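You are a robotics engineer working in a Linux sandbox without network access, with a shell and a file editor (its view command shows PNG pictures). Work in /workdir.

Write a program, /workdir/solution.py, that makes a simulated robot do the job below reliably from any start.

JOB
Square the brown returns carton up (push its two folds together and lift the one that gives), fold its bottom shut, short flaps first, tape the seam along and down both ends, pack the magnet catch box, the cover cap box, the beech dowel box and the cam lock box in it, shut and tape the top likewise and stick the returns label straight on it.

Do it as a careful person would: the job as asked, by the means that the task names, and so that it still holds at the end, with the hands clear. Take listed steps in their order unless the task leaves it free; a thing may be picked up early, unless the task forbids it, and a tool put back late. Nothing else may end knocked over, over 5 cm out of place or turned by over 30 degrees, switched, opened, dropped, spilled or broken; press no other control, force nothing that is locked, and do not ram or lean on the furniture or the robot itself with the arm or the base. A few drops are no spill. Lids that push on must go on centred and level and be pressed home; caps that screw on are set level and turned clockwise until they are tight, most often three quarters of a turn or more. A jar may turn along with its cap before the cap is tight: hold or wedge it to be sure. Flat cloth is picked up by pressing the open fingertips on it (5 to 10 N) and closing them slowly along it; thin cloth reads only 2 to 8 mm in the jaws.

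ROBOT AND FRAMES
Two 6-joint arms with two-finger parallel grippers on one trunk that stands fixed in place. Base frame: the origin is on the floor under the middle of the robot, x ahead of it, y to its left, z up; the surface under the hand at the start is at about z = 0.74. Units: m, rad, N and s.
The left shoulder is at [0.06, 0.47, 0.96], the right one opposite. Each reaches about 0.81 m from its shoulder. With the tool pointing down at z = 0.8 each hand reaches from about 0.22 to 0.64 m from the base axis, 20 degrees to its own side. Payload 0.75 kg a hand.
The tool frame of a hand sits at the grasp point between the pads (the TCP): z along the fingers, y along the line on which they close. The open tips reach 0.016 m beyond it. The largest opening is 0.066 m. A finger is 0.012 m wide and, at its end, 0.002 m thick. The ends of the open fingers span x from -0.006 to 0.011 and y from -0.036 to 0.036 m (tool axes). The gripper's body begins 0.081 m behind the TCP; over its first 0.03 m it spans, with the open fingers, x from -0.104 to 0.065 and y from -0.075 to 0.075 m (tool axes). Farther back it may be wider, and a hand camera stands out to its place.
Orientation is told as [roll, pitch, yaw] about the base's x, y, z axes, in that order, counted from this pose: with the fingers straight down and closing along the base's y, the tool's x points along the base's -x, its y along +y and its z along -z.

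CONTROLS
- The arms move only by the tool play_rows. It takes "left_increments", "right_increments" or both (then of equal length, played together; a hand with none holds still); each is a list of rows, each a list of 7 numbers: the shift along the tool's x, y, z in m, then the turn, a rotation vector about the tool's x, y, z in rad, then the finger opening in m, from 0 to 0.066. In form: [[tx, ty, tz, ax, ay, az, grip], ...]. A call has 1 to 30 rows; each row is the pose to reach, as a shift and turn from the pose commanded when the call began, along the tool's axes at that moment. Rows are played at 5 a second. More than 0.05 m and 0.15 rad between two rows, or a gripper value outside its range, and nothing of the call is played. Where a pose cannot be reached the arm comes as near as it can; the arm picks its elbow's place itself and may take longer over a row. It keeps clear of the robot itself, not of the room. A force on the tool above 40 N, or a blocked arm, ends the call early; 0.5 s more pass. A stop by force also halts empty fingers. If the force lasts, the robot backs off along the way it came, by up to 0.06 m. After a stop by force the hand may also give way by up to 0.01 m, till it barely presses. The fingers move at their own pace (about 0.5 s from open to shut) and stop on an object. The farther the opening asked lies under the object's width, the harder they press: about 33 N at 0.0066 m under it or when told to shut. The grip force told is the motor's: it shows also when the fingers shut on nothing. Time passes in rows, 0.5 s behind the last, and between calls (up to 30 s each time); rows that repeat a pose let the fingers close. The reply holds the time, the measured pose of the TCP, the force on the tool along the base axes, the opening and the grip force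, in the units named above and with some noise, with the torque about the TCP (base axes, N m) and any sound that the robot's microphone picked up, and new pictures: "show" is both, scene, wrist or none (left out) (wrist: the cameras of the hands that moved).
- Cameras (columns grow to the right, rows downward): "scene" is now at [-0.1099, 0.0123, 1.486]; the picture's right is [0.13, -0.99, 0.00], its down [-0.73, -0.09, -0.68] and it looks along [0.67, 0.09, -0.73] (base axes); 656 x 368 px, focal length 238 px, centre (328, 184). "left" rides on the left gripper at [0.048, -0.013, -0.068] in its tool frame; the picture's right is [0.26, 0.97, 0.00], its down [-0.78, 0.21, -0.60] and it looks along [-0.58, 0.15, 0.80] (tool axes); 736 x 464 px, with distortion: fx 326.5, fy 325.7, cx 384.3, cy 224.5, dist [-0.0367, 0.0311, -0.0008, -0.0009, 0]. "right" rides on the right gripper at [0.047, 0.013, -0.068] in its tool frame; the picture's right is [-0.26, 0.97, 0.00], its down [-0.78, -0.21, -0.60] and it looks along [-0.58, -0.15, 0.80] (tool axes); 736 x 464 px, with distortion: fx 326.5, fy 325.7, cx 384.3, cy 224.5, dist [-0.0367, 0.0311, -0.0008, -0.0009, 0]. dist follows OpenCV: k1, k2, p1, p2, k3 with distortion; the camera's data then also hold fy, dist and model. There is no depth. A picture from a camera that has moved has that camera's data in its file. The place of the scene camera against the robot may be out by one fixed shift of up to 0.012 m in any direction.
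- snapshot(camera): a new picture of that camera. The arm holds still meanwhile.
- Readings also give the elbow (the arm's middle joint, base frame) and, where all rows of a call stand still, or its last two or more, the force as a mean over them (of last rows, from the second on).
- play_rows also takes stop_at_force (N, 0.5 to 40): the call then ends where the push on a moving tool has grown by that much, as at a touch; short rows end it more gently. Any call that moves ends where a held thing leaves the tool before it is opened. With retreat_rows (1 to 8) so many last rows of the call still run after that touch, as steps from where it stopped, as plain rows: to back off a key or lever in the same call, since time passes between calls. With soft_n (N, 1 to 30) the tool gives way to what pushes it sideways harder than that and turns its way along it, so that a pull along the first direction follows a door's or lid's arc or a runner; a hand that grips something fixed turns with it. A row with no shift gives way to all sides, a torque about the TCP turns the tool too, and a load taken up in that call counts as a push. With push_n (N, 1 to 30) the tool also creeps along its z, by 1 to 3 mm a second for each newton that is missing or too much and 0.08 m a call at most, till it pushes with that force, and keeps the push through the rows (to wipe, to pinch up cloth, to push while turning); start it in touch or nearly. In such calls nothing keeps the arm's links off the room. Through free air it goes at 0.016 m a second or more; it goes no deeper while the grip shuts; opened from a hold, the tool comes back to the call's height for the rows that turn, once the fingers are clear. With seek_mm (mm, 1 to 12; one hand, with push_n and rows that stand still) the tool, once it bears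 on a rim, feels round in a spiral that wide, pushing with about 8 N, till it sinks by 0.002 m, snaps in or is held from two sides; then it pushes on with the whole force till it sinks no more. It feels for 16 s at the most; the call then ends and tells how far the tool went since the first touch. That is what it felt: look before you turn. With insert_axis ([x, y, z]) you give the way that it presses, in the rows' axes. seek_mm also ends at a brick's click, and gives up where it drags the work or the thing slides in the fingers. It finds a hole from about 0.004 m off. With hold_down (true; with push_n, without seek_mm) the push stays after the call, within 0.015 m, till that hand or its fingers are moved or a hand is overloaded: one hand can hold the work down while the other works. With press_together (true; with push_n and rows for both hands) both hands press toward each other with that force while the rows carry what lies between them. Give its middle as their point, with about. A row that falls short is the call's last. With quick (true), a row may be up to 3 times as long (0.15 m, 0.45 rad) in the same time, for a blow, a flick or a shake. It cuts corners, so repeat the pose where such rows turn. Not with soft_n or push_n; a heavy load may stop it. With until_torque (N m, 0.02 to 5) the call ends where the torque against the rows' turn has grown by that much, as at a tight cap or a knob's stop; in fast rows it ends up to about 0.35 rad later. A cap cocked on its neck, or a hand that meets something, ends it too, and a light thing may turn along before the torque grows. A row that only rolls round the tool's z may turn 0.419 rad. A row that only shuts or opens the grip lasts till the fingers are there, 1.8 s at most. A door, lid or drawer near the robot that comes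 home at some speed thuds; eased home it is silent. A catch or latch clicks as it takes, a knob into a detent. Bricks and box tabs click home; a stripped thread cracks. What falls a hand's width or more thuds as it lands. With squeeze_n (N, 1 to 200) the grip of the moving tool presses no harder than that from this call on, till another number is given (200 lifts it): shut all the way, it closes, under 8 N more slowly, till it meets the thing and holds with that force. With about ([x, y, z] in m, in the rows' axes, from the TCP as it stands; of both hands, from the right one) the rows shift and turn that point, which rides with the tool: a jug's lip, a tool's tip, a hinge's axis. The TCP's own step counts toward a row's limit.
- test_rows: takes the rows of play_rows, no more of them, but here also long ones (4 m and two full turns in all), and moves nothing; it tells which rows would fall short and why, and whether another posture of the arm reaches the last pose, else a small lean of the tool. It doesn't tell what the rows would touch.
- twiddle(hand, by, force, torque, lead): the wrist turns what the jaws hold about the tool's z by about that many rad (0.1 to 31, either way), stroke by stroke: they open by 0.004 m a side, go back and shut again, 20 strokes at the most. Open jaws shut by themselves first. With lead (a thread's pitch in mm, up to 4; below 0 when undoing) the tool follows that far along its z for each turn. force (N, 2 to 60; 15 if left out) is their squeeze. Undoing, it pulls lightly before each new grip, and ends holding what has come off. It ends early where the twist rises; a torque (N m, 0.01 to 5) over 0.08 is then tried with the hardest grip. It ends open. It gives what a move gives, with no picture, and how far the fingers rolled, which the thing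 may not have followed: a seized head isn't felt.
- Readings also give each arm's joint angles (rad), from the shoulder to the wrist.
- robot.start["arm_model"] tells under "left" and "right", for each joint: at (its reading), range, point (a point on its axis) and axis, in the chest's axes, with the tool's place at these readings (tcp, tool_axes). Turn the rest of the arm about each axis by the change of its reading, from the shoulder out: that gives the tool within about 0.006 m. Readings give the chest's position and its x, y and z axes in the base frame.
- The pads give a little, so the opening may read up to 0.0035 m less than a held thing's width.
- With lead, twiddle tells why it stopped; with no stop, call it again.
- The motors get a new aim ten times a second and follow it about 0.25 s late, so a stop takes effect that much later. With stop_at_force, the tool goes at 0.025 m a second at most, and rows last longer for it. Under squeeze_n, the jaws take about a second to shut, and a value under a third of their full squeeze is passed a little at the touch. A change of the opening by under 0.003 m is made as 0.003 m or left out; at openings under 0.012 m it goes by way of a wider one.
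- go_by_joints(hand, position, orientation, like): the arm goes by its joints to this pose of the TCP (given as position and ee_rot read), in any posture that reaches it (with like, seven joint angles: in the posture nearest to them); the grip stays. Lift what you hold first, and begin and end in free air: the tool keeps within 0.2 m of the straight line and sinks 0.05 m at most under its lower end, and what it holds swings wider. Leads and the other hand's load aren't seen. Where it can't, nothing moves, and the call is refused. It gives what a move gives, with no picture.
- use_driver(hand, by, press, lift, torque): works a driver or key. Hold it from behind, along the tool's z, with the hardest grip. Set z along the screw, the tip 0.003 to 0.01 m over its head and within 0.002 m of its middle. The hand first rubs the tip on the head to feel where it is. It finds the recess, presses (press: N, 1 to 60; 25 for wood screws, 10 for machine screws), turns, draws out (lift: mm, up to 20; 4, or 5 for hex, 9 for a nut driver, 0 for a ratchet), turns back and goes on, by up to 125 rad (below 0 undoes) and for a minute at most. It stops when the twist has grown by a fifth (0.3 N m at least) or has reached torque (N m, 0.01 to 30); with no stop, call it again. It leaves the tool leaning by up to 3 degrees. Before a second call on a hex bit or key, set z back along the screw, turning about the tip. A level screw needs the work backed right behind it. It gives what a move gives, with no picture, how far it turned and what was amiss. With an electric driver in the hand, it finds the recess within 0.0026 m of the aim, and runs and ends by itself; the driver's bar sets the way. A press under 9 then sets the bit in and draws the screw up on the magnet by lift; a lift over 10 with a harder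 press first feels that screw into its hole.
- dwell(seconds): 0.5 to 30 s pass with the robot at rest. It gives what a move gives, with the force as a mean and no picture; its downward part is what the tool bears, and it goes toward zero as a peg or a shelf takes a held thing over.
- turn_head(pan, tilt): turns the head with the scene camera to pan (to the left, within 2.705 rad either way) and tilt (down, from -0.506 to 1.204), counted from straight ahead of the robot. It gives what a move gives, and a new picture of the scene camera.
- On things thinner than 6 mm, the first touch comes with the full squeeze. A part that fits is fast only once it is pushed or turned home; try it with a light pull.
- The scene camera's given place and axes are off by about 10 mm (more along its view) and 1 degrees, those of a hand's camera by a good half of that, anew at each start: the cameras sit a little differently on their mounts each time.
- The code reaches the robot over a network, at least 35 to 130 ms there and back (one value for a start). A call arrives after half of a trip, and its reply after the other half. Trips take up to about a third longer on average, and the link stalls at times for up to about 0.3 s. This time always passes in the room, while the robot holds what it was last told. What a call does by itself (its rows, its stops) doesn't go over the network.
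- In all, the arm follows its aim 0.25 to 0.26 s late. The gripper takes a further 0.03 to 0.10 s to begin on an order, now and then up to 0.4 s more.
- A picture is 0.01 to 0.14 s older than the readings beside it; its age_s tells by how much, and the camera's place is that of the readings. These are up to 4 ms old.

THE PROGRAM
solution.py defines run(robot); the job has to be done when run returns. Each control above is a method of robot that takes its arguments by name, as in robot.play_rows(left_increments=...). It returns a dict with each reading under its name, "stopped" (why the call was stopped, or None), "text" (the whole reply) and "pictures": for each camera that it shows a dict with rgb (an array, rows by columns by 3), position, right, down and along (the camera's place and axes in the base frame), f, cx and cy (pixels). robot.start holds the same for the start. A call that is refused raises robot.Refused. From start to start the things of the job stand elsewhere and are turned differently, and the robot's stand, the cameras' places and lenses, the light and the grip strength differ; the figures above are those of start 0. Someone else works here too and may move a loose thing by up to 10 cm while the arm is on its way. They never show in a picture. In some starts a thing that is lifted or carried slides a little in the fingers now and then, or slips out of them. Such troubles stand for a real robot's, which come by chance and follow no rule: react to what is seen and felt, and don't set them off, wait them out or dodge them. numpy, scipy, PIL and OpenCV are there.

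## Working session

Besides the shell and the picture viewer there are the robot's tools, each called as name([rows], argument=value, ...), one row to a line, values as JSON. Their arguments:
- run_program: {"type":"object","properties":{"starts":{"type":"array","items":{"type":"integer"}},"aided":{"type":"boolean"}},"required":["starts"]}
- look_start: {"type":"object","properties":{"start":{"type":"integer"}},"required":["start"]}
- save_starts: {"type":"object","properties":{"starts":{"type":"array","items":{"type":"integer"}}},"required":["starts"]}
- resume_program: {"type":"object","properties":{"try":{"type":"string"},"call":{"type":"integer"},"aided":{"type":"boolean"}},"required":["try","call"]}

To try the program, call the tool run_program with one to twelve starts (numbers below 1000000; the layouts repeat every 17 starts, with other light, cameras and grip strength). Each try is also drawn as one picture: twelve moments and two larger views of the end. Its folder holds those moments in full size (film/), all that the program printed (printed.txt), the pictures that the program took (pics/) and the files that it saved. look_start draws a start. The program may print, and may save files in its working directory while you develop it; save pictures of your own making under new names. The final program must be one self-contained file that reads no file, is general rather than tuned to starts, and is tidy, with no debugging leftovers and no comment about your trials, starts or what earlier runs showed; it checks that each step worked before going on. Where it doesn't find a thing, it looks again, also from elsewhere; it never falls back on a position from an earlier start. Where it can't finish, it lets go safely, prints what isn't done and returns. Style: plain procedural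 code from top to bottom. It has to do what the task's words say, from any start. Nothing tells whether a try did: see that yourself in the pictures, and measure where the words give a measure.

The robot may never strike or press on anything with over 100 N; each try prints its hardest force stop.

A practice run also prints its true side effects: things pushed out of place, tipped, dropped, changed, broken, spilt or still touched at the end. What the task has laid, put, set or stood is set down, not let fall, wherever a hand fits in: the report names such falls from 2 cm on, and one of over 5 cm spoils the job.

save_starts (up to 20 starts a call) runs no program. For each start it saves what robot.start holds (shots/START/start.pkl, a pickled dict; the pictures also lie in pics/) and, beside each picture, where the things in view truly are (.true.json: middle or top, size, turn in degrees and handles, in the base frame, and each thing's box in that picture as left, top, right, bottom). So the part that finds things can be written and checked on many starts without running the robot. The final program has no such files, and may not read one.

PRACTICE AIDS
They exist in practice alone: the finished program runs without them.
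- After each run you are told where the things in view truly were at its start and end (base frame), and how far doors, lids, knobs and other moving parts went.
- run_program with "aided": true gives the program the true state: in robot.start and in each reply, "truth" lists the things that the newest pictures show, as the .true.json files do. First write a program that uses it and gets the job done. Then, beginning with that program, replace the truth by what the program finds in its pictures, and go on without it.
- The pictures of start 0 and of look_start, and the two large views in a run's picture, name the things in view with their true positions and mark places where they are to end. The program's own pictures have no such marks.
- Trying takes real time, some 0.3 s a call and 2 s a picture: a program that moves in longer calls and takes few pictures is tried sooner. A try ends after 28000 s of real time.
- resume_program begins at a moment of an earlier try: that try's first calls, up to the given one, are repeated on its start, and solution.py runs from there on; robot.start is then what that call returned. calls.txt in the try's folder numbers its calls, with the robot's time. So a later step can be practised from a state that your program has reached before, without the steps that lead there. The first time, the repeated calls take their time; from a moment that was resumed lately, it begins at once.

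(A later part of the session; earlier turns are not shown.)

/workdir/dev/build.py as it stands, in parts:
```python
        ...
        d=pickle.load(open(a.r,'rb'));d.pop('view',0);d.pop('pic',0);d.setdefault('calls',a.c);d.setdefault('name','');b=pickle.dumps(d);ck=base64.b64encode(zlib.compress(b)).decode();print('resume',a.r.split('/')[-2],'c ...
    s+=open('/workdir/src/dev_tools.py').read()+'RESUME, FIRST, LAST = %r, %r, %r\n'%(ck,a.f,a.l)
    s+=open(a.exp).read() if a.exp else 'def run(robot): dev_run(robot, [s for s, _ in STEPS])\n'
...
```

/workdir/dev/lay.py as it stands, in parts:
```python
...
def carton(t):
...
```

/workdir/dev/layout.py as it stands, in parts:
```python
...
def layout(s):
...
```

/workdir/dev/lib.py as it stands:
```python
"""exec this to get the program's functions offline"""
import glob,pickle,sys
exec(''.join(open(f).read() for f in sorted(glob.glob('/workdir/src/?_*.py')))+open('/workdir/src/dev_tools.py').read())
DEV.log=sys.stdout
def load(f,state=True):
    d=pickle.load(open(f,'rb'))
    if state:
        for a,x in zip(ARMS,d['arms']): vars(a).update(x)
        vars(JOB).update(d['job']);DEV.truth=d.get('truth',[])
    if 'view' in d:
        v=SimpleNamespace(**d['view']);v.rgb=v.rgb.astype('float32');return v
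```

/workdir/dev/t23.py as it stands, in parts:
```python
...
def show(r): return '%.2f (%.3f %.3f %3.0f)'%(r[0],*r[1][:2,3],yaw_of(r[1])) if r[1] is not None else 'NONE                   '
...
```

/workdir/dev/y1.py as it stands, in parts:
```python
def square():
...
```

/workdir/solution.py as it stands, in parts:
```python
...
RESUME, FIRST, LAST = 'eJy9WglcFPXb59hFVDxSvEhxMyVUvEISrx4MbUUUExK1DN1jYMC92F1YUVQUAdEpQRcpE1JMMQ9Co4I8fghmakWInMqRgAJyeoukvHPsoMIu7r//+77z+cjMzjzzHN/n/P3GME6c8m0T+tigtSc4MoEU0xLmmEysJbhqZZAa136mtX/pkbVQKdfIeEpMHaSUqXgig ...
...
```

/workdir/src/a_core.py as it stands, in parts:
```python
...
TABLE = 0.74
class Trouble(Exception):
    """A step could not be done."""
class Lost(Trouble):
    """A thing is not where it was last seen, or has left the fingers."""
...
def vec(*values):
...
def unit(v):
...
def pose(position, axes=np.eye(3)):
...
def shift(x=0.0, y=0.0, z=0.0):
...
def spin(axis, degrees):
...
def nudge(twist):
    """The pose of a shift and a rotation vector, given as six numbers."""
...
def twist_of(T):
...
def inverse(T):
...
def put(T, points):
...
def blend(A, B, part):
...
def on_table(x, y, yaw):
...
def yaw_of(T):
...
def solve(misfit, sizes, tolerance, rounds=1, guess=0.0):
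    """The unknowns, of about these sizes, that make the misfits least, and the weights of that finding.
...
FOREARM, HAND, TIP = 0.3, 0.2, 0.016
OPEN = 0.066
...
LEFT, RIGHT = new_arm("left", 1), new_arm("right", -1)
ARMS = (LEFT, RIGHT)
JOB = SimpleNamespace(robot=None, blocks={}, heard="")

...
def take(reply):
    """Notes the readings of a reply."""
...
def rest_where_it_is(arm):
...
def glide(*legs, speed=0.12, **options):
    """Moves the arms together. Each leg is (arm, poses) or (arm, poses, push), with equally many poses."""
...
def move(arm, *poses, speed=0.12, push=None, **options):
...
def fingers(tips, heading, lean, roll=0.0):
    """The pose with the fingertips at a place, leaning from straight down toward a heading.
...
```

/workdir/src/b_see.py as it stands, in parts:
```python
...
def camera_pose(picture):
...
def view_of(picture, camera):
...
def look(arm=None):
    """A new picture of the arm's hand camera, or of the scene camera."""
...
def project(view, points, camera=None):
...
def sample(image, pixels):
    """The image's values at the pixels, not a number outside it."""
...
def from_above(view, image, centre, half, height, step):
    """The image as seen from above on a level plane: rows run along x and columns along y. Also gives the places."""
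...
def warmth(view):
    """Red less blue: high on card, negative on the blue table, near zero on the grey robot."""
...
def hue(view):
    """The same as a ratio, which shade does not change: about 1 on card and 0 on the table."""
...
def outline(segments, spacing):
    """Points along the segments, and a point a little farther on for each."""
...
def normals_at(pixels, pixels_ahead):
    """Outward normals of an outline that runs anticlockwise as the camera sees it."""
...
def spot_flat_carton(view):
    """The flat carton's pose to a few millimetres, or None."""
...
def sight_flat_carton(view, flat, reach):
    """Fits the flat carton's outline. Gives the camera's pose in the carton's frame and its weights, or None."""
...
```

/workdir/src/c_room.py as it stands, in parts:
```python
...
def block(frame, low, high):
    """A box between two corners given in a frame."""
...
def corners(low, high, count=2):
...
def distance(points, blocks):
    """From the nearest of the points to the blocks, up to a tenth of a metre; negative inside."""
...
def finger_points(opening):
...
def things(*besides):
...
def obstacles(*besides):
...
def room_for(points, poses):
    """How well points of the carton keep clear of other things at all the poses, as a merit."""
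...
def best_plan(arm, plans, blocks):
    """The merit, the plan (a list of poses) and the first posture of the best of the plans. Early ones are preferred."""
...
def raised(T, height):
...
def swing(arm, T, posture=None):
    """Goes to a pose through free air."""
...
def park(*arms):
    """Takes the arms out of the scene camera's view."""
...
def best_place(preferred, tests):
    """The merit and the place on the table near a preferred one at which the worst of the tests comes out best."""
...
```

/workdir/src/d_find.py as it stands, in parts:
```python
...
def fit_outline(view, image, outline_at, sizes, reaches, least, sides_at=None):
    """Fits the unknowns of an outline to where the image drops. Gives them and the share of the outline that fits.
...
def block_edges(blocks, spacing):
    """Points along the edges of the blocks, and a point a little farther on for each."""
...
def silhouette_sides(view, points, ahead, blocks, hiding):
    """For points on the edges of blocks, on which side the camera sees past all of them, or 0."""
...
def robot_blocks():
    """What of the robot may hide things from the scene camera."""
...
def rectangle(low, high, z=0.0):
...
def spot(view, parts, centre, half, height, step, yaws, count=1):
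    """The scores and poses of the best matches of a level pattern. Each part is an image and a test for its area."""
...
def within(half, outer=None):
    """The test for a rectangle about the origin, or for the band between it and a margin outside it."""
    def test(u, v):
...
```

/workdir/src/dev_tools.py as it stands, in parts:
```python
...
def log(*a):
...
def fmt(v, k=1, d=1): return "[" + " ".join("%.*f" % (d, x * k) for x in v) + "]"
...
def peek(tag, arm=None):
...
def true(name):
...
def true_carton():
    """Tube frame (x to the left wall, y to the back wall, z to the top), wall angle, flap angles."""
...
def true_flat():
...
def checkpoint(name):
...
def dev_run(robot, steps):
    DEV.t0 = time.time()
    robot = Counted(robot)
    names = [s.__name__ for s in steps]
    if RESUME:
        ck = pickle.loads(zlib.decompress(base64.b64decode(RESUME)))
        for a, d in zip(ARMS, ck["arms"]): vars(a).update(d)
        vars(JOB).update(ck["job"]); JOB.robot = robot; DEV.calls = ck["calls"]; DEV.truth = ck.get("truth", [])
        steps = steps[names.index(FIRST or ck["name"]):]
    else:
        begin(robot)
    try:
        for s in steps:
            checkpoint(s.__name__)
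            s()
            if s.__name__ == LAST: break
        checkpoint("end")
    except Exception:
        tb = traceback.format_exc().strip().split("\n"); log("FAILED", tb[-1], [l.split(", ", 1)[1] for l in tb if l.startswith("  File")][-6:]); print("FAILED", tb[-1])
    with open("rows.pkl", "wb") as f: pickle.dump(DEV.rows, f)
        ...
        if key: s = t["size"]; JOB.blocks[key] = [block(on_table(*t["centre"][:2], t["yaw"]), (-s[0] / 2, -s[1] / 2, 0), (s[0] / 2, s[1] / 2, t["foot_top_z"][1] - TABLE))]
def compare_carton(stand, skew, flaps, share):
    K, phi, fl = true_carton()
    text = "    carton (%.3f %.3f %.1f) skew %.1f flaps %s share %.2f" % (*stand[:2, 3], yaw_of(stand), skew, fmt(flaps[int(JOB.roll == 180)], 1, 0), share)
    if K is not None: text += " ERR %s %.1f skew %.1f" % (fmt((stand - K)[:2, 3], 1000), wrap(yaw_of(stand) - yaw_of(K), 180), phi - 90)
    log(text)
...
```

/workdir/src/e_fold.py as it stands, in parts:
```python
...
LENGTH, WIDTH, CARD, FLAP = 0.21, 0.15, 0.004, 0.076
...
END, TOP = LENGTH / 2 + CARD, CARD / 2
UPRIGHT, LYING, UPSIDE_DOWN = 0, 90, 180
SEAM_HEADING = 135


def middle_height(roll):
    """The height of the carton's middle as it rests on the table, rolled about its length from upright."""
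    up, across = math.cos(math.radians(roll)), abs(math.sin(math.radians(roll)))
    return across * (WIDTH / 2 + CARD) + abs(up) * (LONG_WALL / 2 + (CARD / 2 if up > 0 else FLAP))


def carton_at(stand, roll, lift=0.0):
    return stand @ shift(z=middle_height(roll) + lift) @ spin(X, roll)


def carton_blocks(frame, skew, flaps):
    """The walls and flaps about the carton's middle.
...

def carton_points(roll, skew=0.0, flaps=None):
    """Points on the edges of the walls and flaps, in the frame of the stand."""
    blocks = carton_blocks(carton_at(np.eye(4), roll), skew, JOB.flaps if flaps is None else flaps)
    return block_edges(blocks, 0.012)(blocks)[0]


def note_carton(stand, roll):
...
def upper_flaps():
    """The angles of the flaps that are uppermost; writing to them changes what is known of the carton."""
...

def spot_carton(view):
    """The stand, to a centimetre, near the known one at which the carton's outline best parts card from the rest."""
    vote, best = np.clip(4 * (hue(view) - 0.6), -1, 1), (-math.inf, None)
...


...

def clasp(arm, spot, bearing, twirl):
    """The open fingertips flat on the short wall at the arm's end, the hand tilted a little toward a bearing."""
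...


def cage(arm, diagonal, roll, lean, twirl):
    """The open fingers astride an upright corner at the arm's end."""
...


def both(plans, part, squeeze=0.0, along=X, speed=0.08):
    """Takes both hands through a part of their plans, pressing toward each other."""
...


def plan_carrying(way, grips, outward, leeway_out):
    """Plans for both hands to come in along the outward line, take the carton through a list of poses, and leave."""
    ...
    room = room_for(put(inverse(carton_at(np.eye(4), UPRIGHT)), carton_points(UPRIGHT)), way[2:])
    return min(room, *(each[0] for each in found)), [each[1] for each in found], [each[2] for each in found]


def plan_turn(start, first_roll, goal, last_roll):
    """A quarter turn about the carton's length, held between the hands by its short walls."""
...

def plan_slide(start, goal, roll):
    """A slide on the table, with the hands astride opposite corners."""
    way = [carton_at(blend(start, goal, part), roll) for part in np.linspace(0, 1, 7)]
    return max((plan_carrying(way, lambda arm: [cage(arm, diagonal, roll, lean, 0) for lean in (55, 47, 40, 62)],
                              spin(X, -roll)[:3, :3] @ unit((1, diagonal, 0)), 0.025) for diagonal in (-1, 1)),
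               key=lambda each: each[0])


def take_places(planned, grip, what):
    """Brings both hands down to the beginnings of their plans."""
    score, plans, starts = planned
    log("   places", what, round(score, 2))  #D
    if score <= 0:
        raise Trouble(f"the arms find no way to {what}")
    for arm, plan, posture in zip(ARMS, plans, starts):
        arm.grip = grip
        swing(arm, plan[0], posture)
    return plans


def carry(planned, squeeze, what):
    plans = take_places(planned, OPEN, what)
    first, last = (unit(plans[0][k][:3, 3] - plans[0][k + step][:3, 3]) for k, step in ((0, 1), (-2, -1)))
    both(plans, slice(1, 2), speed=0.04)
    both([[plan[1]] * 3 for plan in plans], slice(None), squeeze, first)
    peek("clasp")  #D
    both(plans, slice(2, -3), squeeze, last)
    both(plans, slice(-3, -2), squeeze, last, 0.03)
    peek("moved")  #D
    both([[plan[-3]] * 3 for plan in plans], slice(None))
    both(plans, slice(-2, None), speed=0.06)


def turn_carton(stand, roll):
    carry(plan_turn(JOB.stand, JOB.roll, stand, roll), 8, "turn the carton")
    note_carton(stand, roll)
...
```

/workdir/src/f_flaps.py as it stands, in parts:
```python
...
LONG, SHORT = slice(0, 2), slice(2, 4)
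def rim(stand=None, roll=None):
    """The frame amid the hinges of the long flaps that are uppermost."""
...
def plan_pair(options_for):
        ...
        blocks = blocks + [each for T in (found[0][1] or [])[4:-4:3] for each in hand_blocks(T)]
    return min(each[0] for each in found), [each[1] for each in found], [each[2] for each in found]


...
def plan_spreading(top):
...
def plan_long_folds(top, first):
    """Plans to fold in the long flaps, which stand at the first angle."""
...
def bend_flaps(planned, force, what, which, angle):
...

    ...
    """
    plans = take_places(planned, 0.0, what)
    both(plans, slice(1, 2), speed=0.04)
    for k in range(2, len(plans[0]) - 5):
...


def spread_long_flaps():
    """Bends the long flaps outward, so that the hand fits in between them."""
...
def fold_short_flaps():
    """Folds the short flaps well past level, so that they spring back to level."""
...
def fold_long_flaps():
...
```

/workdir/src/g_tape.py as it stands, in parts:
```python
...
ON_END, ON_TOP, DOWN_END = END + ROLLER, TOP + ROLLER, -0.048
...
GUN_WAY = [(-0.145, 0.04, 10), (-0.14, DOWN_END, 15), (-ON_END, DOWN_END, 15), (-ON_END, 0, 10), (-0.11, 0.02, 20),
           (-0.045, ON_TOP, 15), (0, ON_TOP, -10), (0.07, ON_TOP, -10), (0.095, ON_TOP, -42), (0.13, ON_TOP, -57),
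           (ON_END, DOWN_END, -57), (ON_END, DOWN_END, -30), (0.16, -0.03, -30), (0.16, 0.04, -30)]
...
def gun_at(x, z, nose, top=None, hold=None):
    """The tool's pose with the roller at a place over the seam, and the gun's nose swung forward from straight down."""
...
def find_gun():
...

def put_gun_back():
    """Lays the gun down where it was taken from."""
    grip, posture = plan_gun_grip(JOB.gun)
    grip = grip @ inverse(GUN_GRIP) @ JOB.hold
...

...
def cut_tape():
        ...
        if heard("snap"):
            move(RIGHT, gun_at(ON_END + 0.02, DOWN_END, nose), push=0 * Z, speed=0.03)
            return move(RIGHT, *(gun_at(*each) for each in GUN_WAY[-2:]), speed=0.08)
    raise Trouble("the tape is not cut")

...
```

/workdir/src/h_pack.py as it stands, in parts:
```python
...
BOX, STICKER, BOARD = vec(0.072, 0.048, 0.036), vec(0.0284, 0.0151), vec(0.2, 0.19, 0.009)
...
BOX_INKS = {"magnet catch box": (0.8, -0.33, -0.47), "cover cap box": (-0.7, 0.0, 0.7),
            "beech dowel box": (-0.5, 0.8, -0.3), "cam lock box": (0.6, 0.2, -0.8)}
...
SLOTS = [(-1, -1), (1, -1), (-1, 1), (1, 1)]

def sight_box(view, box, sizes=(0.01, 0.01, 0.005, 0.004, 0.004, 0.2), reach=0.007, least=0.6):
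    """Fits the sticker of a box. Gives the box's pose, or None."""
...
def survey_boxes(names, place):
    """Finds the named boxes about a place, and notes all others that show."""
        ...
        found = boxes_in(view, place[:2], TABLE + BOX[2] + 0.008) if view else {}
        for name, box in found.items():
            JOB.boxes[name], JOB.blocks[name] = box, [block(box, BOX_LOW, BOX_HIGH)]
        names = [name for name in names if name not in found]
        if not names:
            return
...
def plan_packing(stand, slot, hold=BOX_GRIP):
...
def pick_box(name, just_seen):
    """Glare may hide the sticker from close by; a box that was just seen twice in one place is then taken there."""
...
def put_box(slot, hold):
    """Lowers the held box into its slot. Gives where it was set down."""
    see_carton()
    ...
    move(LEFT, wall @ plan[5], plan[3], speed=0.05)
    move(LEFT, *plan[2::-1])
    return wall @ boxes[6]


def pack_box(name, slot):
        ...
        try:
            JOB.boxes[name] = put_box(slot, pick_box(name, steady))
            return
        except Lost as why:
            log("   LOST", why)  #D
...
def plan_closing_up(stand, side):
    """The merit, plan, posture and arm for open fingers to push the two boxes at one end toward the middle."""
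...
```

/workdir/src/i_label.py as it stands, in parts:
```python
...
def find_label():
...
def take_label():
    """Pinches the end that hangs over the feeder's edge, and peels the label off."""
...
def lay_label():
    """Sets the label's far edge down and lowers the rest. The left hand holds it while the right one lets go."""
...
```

```bash
cd /workdir && python3 - <<'E'
s=open('src/e_fold.py').read()
a=s.index('def spot_carton(');b=s.index('def clasp(')
s=s[:a]+'''def spot_carton(view, roll, skew):
    """The stand, to a centimetre, near the known one at which the carton's outline best parts card from the rest."""
    vote, best = np.clip(4 * (hue(view) - 0.6), -1, 1), (-math.inf, None)
    moves = corners((-0.14, -0.14, 0), (0.14, 0.14, 0), 29)[::29]
    for turn in range(-48, 49, 8):
        stand = JOB.stand @ spin(Z, turn)
        blocks = carton_blocks(carton_at(stand, roll, skew=skew), skew, JOB.flaps)
        points, ahead = block_edges(blocks, 0.012)(blocks)
        sides = silhouette_sides(view, points, ahead, blocks, [])
        normals = (normals_at(project(view, points), project(view, ahead)) * sides[:, None])[sides != 0]
        pixels = project(view, points[sides != 0] + moves[:, None])
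        score = np.nan_to_num(sample(vote, pixels - 3 * normals) - sample(vote, pixels + 3 * normals)).mean(axis=1)
        score -= 0.5 * np.linalg.norm(moves, axis=1) + 0.002 * abs(turn)
        best = max(best, (score.max(), pose(moves[score.argmax()]) @ stand), key=lambda each: each[0])
    return best[1]


def sight_carton(view, roll, skew, loose):
    """Fits the carton. Gives the share of its outline that fits, and its stand, roll, skew and flaps."""
    def unpack(x):
        return stand @ shift(x[0], x[1]) @ spin(Z, x[2]), roll, skew + x[3], JOB.flaps + x[4:].reshape(2, 4)

    def blocks_at(x):
        moved, _, skewed, flaps = unpack(x)
        return carton_blocks(carton_at(moved, roll, skew=skewed), skewed, flaps)

    stand, play = spot_carton(view, roll, skew), np.full((2, 4), 0.5)
    play[int(roll == UPSIDE_DOWN)] = loose
    edges, hiding = block_edges(blocks_at(np.zeros(12)), 0.006), robot_blocks()
    sizes = np.r_[0.02, 0.02, 10, 2 + 6 * (roll == LYING), play.ravel()]
    x, share = fit_outline(view, warmth(view), lambda x: edges(blocks_at(x)), sizes, (8, 6, 4, 2.5, 2), 10,
                           lambda x: silhouette_sides(view, *edges(blocks_at(x)), blocks_at(x), hiding))
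    compare_carton(*unpack(x), share)  #D
    return share, *unpack(x)


def see_carton(loose=1.0, others=()):
    """Finds the carton anew, and its upper flaps within about so many degrees. Gives how far it had moved.

    Where it does not look as expected, the other pairs of roll and skew are tried as well.
    """
    for _ in range(3):
        view = look()
        found = [sight_carton(view, JOB.roll, JOB.skew, loose)]
        found += [sight_carton(view, *other, loose) for other in others if found[0][0] < 0.85]
        share, stand, roll, skew, flaps = max(found, key=lambda each: each[0])
        if share > 0.55:
            moved = np.abs(put(stand, (END * X, -END * X)) - put(JOB.stand, (END * X, -END * X))).max()
            JOB.skew, JOB.flaps = skew, flaps
            note_carton(stand, roll)
            return moved
        take(JOB.robot.dwell(seconds=1.0))
    raise Trouble("the carton is not to be seen as it should stand")


def check_carton_stayed():
    if see_carton() > 0.008:
        raise Lost("the carton has been moved")


def both(plans, part, squeeze=0.0, along=X, speed=0.08):
    """Takes both hands through a part of their plans, pressing toward each other."""
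    glide(*((arm, plan[part], -squeeze * arm.side * along) for arm, plan in zip(ARMS, plans)), speed=speed)


def together(found, room=1.0):
    """The merit, the plans and the first postures of what was found for each arm."""
    return min(room, *(each[0] for each in found)), [each[1] for each in found], [each[2] for each in found]


def take_places(planned, grips, what):
    """Brings both hands to the beginnings of their plans."""
    score, plans, starts = planned
    log("   places", what, round(score, 2))  #D
    if score <= 0:
        raise Trouble(f"the arms find no way to {what}")
    for arm, plan, posture, grip in zip(ARMS, plans, starts, grips):
        arm.grip = grip
        swing(arm, plan[0], posture)
    return plans


# ---------------------------------------------------------------- squaring up

FLAT_POINTS = outline(rectangle((-0.127, -0.255), (0.127, 0.105), 0.005), 0.012)[0]
FOLD_GRIPS = (OPEN, 0.015)

# The opening angle, the tilt, the two hands' leans, the part of the way to the goal, and the squeeze.
SQUARING = [(18, 0, 25, 30, 0, 19), (35, 0.5, 25, 30, 0.05, 11), (60, 1, 30, 30, 0.55, 6), (85, 1, 42, 30, 1, 4),
            (105, 15, 50, 35, 1, 3), (137, 42, 60, 40, 1, 3.5), (105, 12, 50, 35, 1, 1.5), (90, 0, 44, 30, 1, 0)]


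def see_flat(near=None):
    """The flat carton's pose as the scene camera sees it, near a pose or anywhere; None where it does not lie flat."""
    view = look()
    flat = spot_flat_carton(view) if near is None else near
    sight = None if flat is None else sight_flat_carton(view, flat, 8)
    if sight:
        def moved(x):
            return flat @ nudge((x[0], x[1], 0, 0, 0, x[2]))

        def misfit(x):
            return sight[1] @ twist_of(inverse(moved(x) @ sight[0]) @ view.camera)

        x = solve(misfit, vec(0.1, 0.1, 0.5), 15.0, rounds=2)[0]
        log("    flat", fmt(moved(x)[:2, 3], 1, 3), "%.1f" % yaw_of(moved(x)), "misfit %.1f" % np.linalg.norm(misfit(x)), "ERR", fmt((moved(x) - true_flat())[:2, 3], 1000) if true_carton()[0] is not None else "")  #D
        return moved(x) if np.linalg.norm(misfit(x)) < 15 else None


def check_flat_stayed(flat):
    seen = see_flat(flat)
    if seen is None or np.abs(put(seen, FLAT_POINTS) - put(flat, FLAT_POINTS)).max() > 0.006:
        raise Lost("the carton has been moved")


def front_corner(point, heading, lean):
    """The leaning fingers' pose with the leading corners of their tips at a point."""
    return fingers(point, heading, lean) @ shift(x=0.006)


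def at_fold(arm, flat, gap, height):
    """The arm's fingertips on the table beside the flat carton's fold on its side."""
    if arm is LEFT:
        return flat @ front_corner((0, LENGTH / 2 + gap, 0.005 + height), -90, 25)
    return flat @ front_corner((-0.02, -LENGTH / 2 - WIDTH - gap, 0.006 + height), 90, 30)


def fold_grips(flat, angle, tilt, left_lean, right_lean):
    """Both hands' poses at the folds, with the carton opened to an angle and tilted up on its lower right edge."""
    edge = vec(0, -LENGTH / 2, CARD + 0.003)
    left = edge + LENGTH * spin(X, tilt)[:3, 1] + 0.002 * Z
    right = edge - WIDTH * spin(X, tilt - angle)[:3, 1] - 0.02 * X
    return flat @ front_corner(left, -90, left_lean), flat @ front_corner(right, 90, right_lean)


def plan_at_folds(ways):
    """The merit of a way for each hand, for the fingers as well as for the arms."""
    room = min(distance(np.concatenate([put(T, finger_points(grip)) for T in way]), things("carton"))
               for way, grip in zip(ways, FOLD_GRIPS))
    return together([best_plan(arm, [way], obstacles("carton")) for arm, way in zip(ARMS, ways)], room / 0.015)


def plan_breaking(flat):
    return plan_at_folds([[at_fold(arm, flat, *stop) for stop in ((0.012, 0.08), (0.008, 0.03), (0.006, 0))] for arm in ARMS])


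def plan_opening(flat, goal):
    return plan_at_folds(list(zip(*(fold_grips(blend(flat, goal, key[4]), *key[:4]) for key in SQUARING))))


def plan_dragging(flat, goal):
    """Both hands' fingertips flat on the flat carton, to draw it over the table."""
    def option(arm, spot, heading, roll):
        way = [blend(flat, goal, part) @ fingers(spot, heading, 4, roll) for part in (0, 0.33, 0.67, 1)]
        return [raised(way[0], 0.05), *way, raised(way[-1], 0.06)]

    spots = {"left": (-0.01, 0.06, 0.009), "right": (-0.01, -0.18, 0.013)}
    return together([best_plan(arm, [option(arm, spots[arm.name], -heading * arm.side, 0) for heading in (60, 90, 30)],
                               obstacles("carton")) for arm in ARMS])


def drag_flat(flat, goal):
    plans = take_places(plan_dragging(flat, goal), (0.04, 0.04), "draw the flat carton clear")
    check_flat_stayed(flat)
    both(plans, slice(1, 2), speed=0.04)
    glide(*((arm, [plan[1]] * 3, -7 * Z) for arm, plan in zip(ARMS, plans)))
    glide(*((arm, plan[2:-1]) for arm, plan in zip(ARMS, plans)), speed=0.04)
    both([[plan[-2], plan[-2], plan[-1]] for plan in plans], slice(None))
    park(LEFT, RIGHT)


def break_open(flat, squeeze):
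    """Pushes the flat carton's two folds together and lifts the right one, which gives."""
    plans, inward = take_places(plan_breaking(flat), FOLD_GRIPS, "get at the carton's folds"), flat[:3, 1]
    check_flat_stayed(flat)
    both(plans, slice(1, None), speed=0.06)
    left, right, lifted = at_fold(LEFT, flat, 0, 0), at_fold(RIGHT, flat, 0, 0), at_fold(RIGHT, flat, 0, 0.011)
    glide((LEFT, [left], -3 * Z), (RIGHT, [right], -3 * Z), speed=0.02)
    glide((LEFT, [left] * 4, -4 * Z - 10 * inward), (RIGHT, [right] * 4, -3 * Z + 10 * inward))
    glide((LEFT, [left] * 3), (RIGHT, [lifted] * 3, 10 * inward), speed=0.03)
    glide((LEFT, [left] * 3, -5 * Z - squeeze * inward), (RIGHT, [lifted] * 3, squeeze * inward))
    glide((LEFT, [left]), (RIGHT, [at_fold(RIGHT, flat, -0.005, 0.045)]), speed=0.02)


def open_past_square(flat, goal, keys):
    """Takes the folds through the keys, well past square, so that the carton springs back square."""
    for before, after in zip(keys, keys[1:]):
        grips = [fold_grips(blend(flat, goal, key[4]), *key[:4]) for key in np.linspace(before, after, 5)[1:]]
        along = unit(put(grips[-1][0], TIP * Z) - put(grips[-1][1], TIP * Z))
        both(list(zip(*grips)), slice(None), after[5], along, 0.06)
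        if after[0] > 130:
            peek("over")  #D
            take(JOB.robot.dwell(seconds=5))
        if after[0] == 85: peek("phi%d" % after[0])  #D
    away = [shift(*(0.02 * arm.side * goal[:3, 1] + 0.01 * Z)) @ arm.goal for arm in ARMS]
    both([[T] for T in away], slice(None), speed=0.05)
    glide((LEFT, [shift(y=0.03, z=0.15) @ away[0]]), (RIGHT, [raised(away[1], 0.06)]), speed=0.2)
    JOB.skew = -1.5
    note_carton(goal @ spin(Z, 90), LYING)


# ---------------------------------------------------------------- moving the carton

'''+s[b:]
a=s.index('def both(plans, part',s.index('def cage('));b=s.index('def plan_carrying')
s=s[:a]+s[b:]
s=s.replace("    return min(room, *(each[0] for each in found)), [each[1] for each in found], [each[2] for each in found]\n\n\ndef plan_turn","    return together(found, room)\n\n\ndef plan_turn")
a=s.index('def plan_slide(')
s=s[:a]+'''def plan_slide(start, goal, roll):
    """A slide on the table, with the hands astride opposite corners. Flaps that stand up need them to lean well."""
    way = [carton_at(blend(start, goal, part), roll) for part in np.linspace(0, 1, 7)]
    leans = (55, 47, 40, 62) + (32, 25) * (JOB.flaps[int(roll == UPSIDE_DOWN)].min() > 80)
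    return max((plan_carrying(way, lambda arm: [cage(arm, diagonal, roll, lean, 0) for lean in leans],
                              spin(X, -roll)[:3, :3] @ unit((1, diagonal, 0)), 0.025) for diagonal in (-1, 1)),
               key=lambda each: each[0])


def carry(planned, squeeze, what):
    plans = take_places(planned, (OPEN, OPEN), what)
    check_carton_stayed()
    first, last = (unit(plans[0][k][:3, 3] - plans[0][k + step][:3, 3]) for k, step in ((0, 1), (-2, -1)))
    both(plans, slice(1, 2), speed=0.04)
    both([[plan[1]] * 3 for plan in plans], slice(None), squeeze, first)
    both(plans, slice(2, -3), squeeze, last)
    both(plans, slice(-3, -2), squeeze, last, 0.03)
    both([[plan[-3]] * 3 for plan in plans], slice(None))
    both(plans, slice(-2, None), speed=0.06)


def turn_carton(stand, roll):
    before = JOB.roll
    carry(plan_turn(JOB.stand, before, stand, roll), 8, "turn the carton")
    note_carton(stand, roll)
    see_carton(others=[(before, JOB.skew)])
    if JOB.roll == before:
        raise Trouble("the carton has not turned over")


def slide_carton(stand):
    carry(plan_slide(JOB.stand, stand, JOB.roll), 4, "slide the carton")
    note_carton(stand, JOB.roll)
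    see_carton()
'''
s=s.replace('''def middle_height(roll):''','''def middle_height(roll, skew=0.0):''').replace("return across * (WIDTH / 2 + CARD) + abs(up)","return across * (WIDTH / 2 * math.cos(math.radians(skew)) + CARD) + abs(up)")
s=s.replace('''def carton_at(stand, roll, lift=0.0):
    return stand @ shift(z=middle_height(roll) + lift) @ spin(X, roll)''','''def carton_at(stand, roll, lift=0.0, skew=0.0):
    return stand @ shift(z=middle_height(roll, skew) + lift) @ spin(X, roll)''')
s=s.replace('''def carton_points(roll, skew=0.0, flaps=None):
    """Points on the edges of the walls and flaps, in the frame of the stand."""
    blocks = carton_blocks(carton_at(np.eye(4), roll), skew, JOB.flaps if flaps is None else flaps)''','''def carton_points(roll):
    """Points on the edges of the walls and flaps, in the frame of the stand."""
    blocks = carton_blocks(carton_at(np.eye(4), roll, skew=JOB.skew), JOB.skew, JOB.flaps)''')
s=s.replace("SEAM_HEADING = 135\n","")
open('src/e_fold.py','w').write(s)

s=open('src/f_flaps.py').read()
s=s.replace("    return min(each[0] for each in found), [each[1] for each in found], [each[2] for each in found]","    return together(found)")
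s=s.replace("    plans = take_places(planned, 0.0, what)\n","    plans = take_places(planned, (0.0, 0.0), what)\n    check_carton_stayed()\n")
open('src/f_flaps.py','w').write(s)
s=open('src/dev_tools.py').read()
s=s.replace("def compare_carton(stand, skew, flaps, share):","def compare_carton(stand, roll, skew, flaps, share):").replace('"    carton (%.3f %.3f %.1f) skew','"    carton r%d (%.3f %.3f %.1f) skew').replace("% (*stand[:2, 3], yaw_of(stand), skew, fmt(flaps[int(JOB.roll == 180)]","% (roll, *stand[:2, 3], yaw_of(stand), skew, fmt(flaps[int(roll == 180)]")
open('src/dev_tools.py','w').write(s)
E
grep -n "board" src/*.py | head; ls runs/011_start3/*.pkl | head -30 | tr '\n' ' '
```

```text
src/dev_tools.py:114:        key = {"label feeder": "feeder", "returns board": "board", "red tape gun": "gun"}.get(t["name"], t["name"] if t["name"].endswith(" box") else None)
runs/011_start3/ck_calibrate.pkl runs/011_start3/ck_end.pkl runs/011_start3/ck_sq.pkl runs/011_start3/rows.pkl runs/011_start3/v001s_calibrate.pkl runs/011_start3/v002l_calibrate.pkl runs/011_start3/v003l_calibrate.pkl runs/011_start3/v004l_calibrate.pkl runs/011_start3/v005l_calibrate.pkl runs/011_start3/v006l_calibrate.pkl runs/011_start3/v007l_calibrate.pkl runs/011_start3/v008l_calibrate.pkl runs/011_start3/v009l_calibrate.pkl runs/011_start3/v010l_calibrate.pkl runs/011_start3/v011l_calibrate.pkl runs/011_start3/v012r_calibrate.pkl runs/011_start3/v013r_calibrate.pkl runs/011_start3/v014r_calibrate.pkl runs/011_start3/v015r_calibrate.pkl runs/011_start3/v016r_calibrate.pkl runs/011_start3/v017r_calibrate.pkl runs/011_start3/v018r_calibrate.pkl runs/011_start3/v019r_calibrate.pkl runs/011_start3/v020r_calibrate.pkl runs/011_start3/v021r_calibrate.pkl runs/011_start3/v022s_calibrate.pkl runs/011_start3/v023s_down.pkl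 runs/011_start3/v024s_squeezed.pkl runs/011_start3/v025r_sq.pkl runs/011_start3/v026l_sq.pkl 
```

```bash
cd /workdir && python3 - <<'E'
s=open('src/h_pack.py').read()
s=s.replace('''def sight_box(view''','''def spot_board(view):
    """The pose of the board under the boxes, or None."""
    blue = hue(view) < 0.2
    parts = [(~blue, within(BOARD / 2 - 0.003)), (blue, within(BOARD / 2 + 0.004, 0.016)), (~blue, within(BOARD / 2 - 0.02, 0.017))]
    (score, board), = spot(view, parts, (0.45, 0.22), 0.3, TABLE + BOARD[2], 0.004, range(-90, 90, 3))
    log("    board %.2f" % score, fmt(board[:2, 3], 1, 3), round(yaw_of(board)), (true("returns board") or {}).get("centre"), (true("returns board") or {}).get("yaw"))  #D
    return board if score > 0.8 else None


def find_board():
    for _ in range(3):
        board = spot_board(look())
        if board is not None:
            JOB.board, JOB.blocks["board"] = board, [block(board, (-0.101, -0.101, -BOARD[2]), (0.101, 0.101, 0))]
            return
        park(LEFT, RIGHT)
    raise Trouble("the board with the boxes is not to be seen")


def sight_box(view''')
s=s.replace('''        for name, box in found.items():
            JOB.boxes[name]''','''        for name, box in found.items():
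            if name in JOB.packed:
                continue
            JOB.boxes[name]''')
s=s.replace("            JOB.boxes[name] = put_box(slot, pick_box(name, steady))\n            return","            put_box(slot, pick_box(name, steady))\n            JOB.packed.append(name)\n            return")
s=s.replace('''    """Lowers the held box into its slot. Gives where it was set down."""''','''    """Lowers the held box into its slot."""''').replace("    move(LEFT, *plan[2::-1])\n    return wall @ boxes[6]\n","    move(LEFT, *plan[2::-1])\n")
open('src/h_pack.py','w').write(s)

s=open('src/g_tape.py').read()
s=s.replace('''            move(RIGHT, gun_at(ON_END + 0.02, DOWN_END, nose), push=0 * Z, speed=0.03)
            return move(RIGHT, *(gun_at(*each) for each in GUN_WAY[-2:]), speed=0.08)
''','''            for stop in np.r_[np.linspace((ON_END + 0.02, DOWN_END, nose), GUN_WAY[-2], 3), np.linspace(*GUN_WAY[-2:], 4)[1:]]:
                move(RIGHT, gun_at(*stop), push=0 * Z, speed=0.06)
            return
''')
s=s.replace("    put_gun_back()\n    see_carton(15)\n","    put_gun_back()\n    see_carton()\n")
open('src/g_tape.py','w').write(s)
E
cat > src/j_job.py <<'E'


# ---------------------------------------------------------------- places for the work

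TURNING, SEALING, PACKING = on_table(0.385, -0.06, 100), on_table(0.38, -0.05, 135), on_table(0.365, -0.01, 133)


def table_edge(view):
    """How far ahead the table begins to show."""
    blue, places = from_above(view, (hue(view) < 0.2).astype(np.float32), (0.35, 0.0), (0.15, 0.5), TABLE, 0.005)
    return places[np.argmax(np.nan_to_num(blue).mean(axis=1) > 0.3), 0, 0]


def footing(roll):
    """The test that the carton stands clear of other things, and well back from the table's edge."""
    points = carton_points(roll)
    return lambda stand: min(room_for(points, [stand]), (stand[0, 3] - JOB.edge - 0.075) / 0.025)


def turning_test(first_roll, last_roll):
    return lambda stand: plan_turn(stand, first_roll, stand, last_roll)[0]


def sliding_test(other, roll):
    return lambda stand: plan_slide(other, stand, roll)[0]


def sealing_tests(roll):
    plans = [plan_end_hold, plan_side_hold, plan_taping, plan_short_folds,
             lambda top: plan_long_folds(top, -30 * (roll == UPRIGHT))]
    return [footing(roll)] + [lambda stand, plan=plan: plan(rim(stand, roll))[0] for plan in plans]


def packing_tests():
    return ([footing(UPRIGHT), lambda stand: plan_spreading(rim(stand, UPRIGHT))[0]]
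            + [lambda stand, slot=slot: plan_packing(stand, slot)[0] for slot in SLOTS]
            + [lambda stand, side=side: plan_closing_up(stand, side)[0] for side in (1, -1)])


def place_for(preferred, tests, what):
    score, place = best_place(preferred, tests)
    log("   PLACE", what, "%.2f" % score, "" if place is None else "(%.3f %.3f %.0f)" % (*place[:2, 3], yaw_of(place)))  #D
    if place is None:
        raise Trouble(f"there is no room to {what}")
    return place


def make_ready(preferred, tests, what):
    """Slides the carton to where it passes the tests, unless it does so where it stands."""
    for _ in range(2):
        score = min(test(JOB.stand) for test in tests)
        log("   ready", what, "%.2f" % score)  #D
        if score > 0.15:
            return
        slide_carton(place_for(preferred, tests + [sliding_test(JOB.stand, JOB.roll)], what))


# ---------------------------------------------------------------- the job

def look_round():
    """Finds all the things, so as to keep clear of them."""
    JOB.edge = table_edge(look())
    log("   edge", JOB.edge)  #D
    find_board()
    survey_boxes(list(BOX_INKS), JOB.board[:2, 3])
    park(LEFT)
    find_label()
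    find_gun()
    park(RIGHT)


def lying_flat():
    """The flat carton's pose, with room for the fingers at its folds; None if it does not lie flat."""
    flat = see_flat()
    if flat is not None and plan_breaking(flat)[0] < 0.15:
        tests = [lambda goal: room_for(FLAT_POINTS, [goal]) + 0.5, lambda goal: plan_breaking(goal)[0],
                 lambda goal: plan_dragging(flat, goal)[0]]
        drag_flat(flat, place_for(flat, tests, "get at the carton's folds"))
        return see_flat()
    return flat


def square_up():
    flat = lying_flat()
    if flat is not None:
        JOB.skew, JOB.flaps = 0.0, np.zeros((2, 4))
        JOB.blocks.pop("carton", None)
        tests = [footing(LYING), lambda stand: plan_opening(flat, stand @ spin(Z, -90))[0], turning_test(LYING, UPSIDE_DOWN)]
        goal = place_for(blend(flat @ spin(Z, 90), TURNING, 0.7), tests, "open the carton") @ spin(Z, -90)
        note_carton(flat @ spin(Z, 90), LYING)
        del JOB.blocks["carton"]
        break_open(flat, 19)
        open_past_square(flat, goal, SQUARING)
        park(LEFT, RIGHT)
    see_carton(others=[(LYING, skew) for skew in (-20, -40, -60)])
    if abs(JOB.skew) > 8:
        raise Trouble("the carton does not stay square")


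def turn_upside_down():
    make_ready(TURNING, [turning_test(LYING, UPSIDE_DOWN)], "turn the carton")
    sealing = place_for(SEALING, sealing_tests(UPSIDE_DOWN), "shut the carton")
    tests = [footing(UPSIDE_DOWN), lambda goal: plan_turn(JOB.stand, LYING, goal, UPSIDE_DOWN)[0], sliding_test(sealing, UPSIDE_DOWN)]
    turn_carton(place_for(JOB.stand, tests, "turn the carton"), UPSIDE_DOWN)


def fold_shut():
    """The long flaps do not go down unless the short ones have stayed level."""
    make_ready(SEALING, sealing_tests(JOB.roll), "shut the carton")
    if upper_flaps()[LONG].max() < 20:
        fold_short_flaps()
    fold_long_flaps()
    if upper_flaps()[LONG].min() < 30:
        raise Trouble("the long flaps do not fold down")


def turn_on_side():
    make_ready(TURNING, [footing(UPSIDE_DOWN), turning_test(UPSIDE_DOWN, 270)], "turn the carton")
    packing = place_for(PACKING, packing_tests(), "pack the carton")
    tests = [footing(270), turning_test(270, 360), lambda goal: plan_turn(JOB.stand, UPSIDE_DOWN, goal, 270)[0],
             sliding_test(packing, UPRIGHT)]
    turn_carton(place_for(TURNING, tests, "turn the carton"), 270)


def turn_upright():
    make_ready(TURNING, [turning_test(270, 360)], "turn the carton")
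    turn_carton(JOB.stand, 360)


def open_top():
    make_ready(PACKING, packing_tests(), "pack the carton")
    spread_long_flaps()
    if upper_flaps()[LONG].max() > -15:
        raise Trouble("the long flaps do not stay spread")


def pack_boxes():
    survey_boxes([name for name in BOX_INKS if name not in JOB.packed], JOB.board[:2, 3])
    for name, slot in zip(BOX_INKS, SLOTS):
        if name not in JOB.packed:
            pack_box(name, slot)


def stick_label():
    find_label()
    take_label()
    lay_label()


STEPS = [(calibrate, "finding the carton"), (look_round, "finding the other things"), (square_up, "squaring the carton up"),
         (turn_upside_down, "turning it upside down"), (fold_shut, "folding the bottom shut"),
         (tape_seam, "taping the bottom"), (turn_on_side, "turning it on its side"), (turn_upright, "turning it upright"),
         (open_top, "opening the top"), (pack_boxes, "packing the boxes"), (close_up_boxes, "pushing the boxes together"),
         (fold_shut, "folding the top shut"), (tape_seam, "taping the top"), (stick_label, "sticking the label on"),
         (press_label, "pressing the label down")]


def back_off():
    """Draws the hands back from whatever they touch, and parks them."""
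    for arm in ARMS:
        rest_where_it_is(arm)
    for arm in ARMS:
        for away in (raised(arm.goal @ shift(z=-0.02), 0.01), raised(arm.goal @ shift(z=-0.04), 0.05)):
            try:
                move(arm, away, speed=0.05)
            except Trouble:
                break
    park(LEFT, RIGHT)


def persist(step):
    for tries_left in (2, 1, 0):
        try:
            return step()
        except Trouble as why:
            log("   TROUBLE", why)  #D
            if not tries_left or any(len(arm.held) for arm in ARMS):
                raise
            back_off()
            if "carton" in JOB.blocks:
                see_carton()
E
python3 - <<'E'
s=open('/workdir/src/a_core.py').read()
s=s.replace('JOB = SimpleNamespace(robot=None, blocks={}, heard="")','JOB = SimpleNamespace(robot=None, blocks={}, heard="", gun=None, label=None, boxes={}, packed=[])')
open('/workdir/src/a_core.py','w').write(s)
s=open('/workdir/src/dev_tools.py').read()
s=s.replace('''    names = [s.__name__ for s in steps]
''','''    names = [s.__name__ + "2" * (s in steps[:k]) for k, s in enumerate(steps)]
    steps = list(zip(steps, names))
''').replace('''        for s in steps:
            checkpoint(s.__name__)
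            s()
            if s.__name__ == LAST: break''','''        for s, name in steps:
            checkpoint(name)
            persist(s)
            if name == LAST: break''')
open('/workdir/src/dev_tools.py','w').write(s)
E
cat > dev/t25.py <<'E'
exec(open('/workdir/dev/layout.py').read())
for s in range(17):
    layout(s)
    st=pickle.load(open(f'shots/{s}/start.pkl','rb'));p=st['pictures']['scene'];v=view_of(p,camera_pose(p))
    print(s,'%.3f'%table_edge(v),end='');spot_board(v)
E
python3 dev/t25.py
```

```text
0 0.215    board 0.91 [0.390 0.256] -33 [0.392, 0.272, 0.744] -33.0
1 0.235    board 0.96 [0.406 0.324] 81 [0.393, 0.341, 0.744] -98.0
2 0.275    board 0.96 [0.418 0.244] 18 [0.416, 0.253, 0.744] -71.0
3 0.225    board 0.94 [0.386 0.276] -21 [0.381, 0.289, 0.744] 159.0
4 0.270    board 0.94 [0.450 0.220] 27 [0.455, 0.219, 0.744] 26.0
5 0.205    board 0.94 [0.350 0.368] 0 [0.355, 0.354, 0.744] 179.0
6 0.280    board 0.90 [0.542 0.208] -90 [0.54, 0.229, 0.744] -87.0
7 0.220    board 0.88 [0.498 0.304] -84 [0.508, 0.292, 0.744] -83.0
8 0.200    board 0.98 [0.342 0.184] -45 [0.369, 0.17, 0.744] -44.0
9 0.255    board 0.94 [0.406 0.212] -90 [0.424, 0.214, 0.744] 90.0
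10 0.225    board 0.92 [0.398 0.324] -12 [0.4, 0.329, 0.744] -13.0
11 0.200    board 0.93 [0.326 0.240] 72 [0.354, 0.226, 0.744] 71.0
12 0.235    board 0.90 [0.394 0.320] -63 [0.384, 0.299, 0.744] 118.0
13 0.225    board 0.95 [0.426 0.192] 0 [0.423, 0.198, 0.744] -180.0
14 0.280    board 0.91 [0.486 0.168] 87 [0.487, 0.184, 0.744] -4.0
15 0.225    board 0.89 [0.406 0.384] 75 [0.404, 0.391, 0.744] 164.0
16 0.230    board 0.95 [0.426 0.256] 6 [0.422, 0.272, 0.744] -174.0
```

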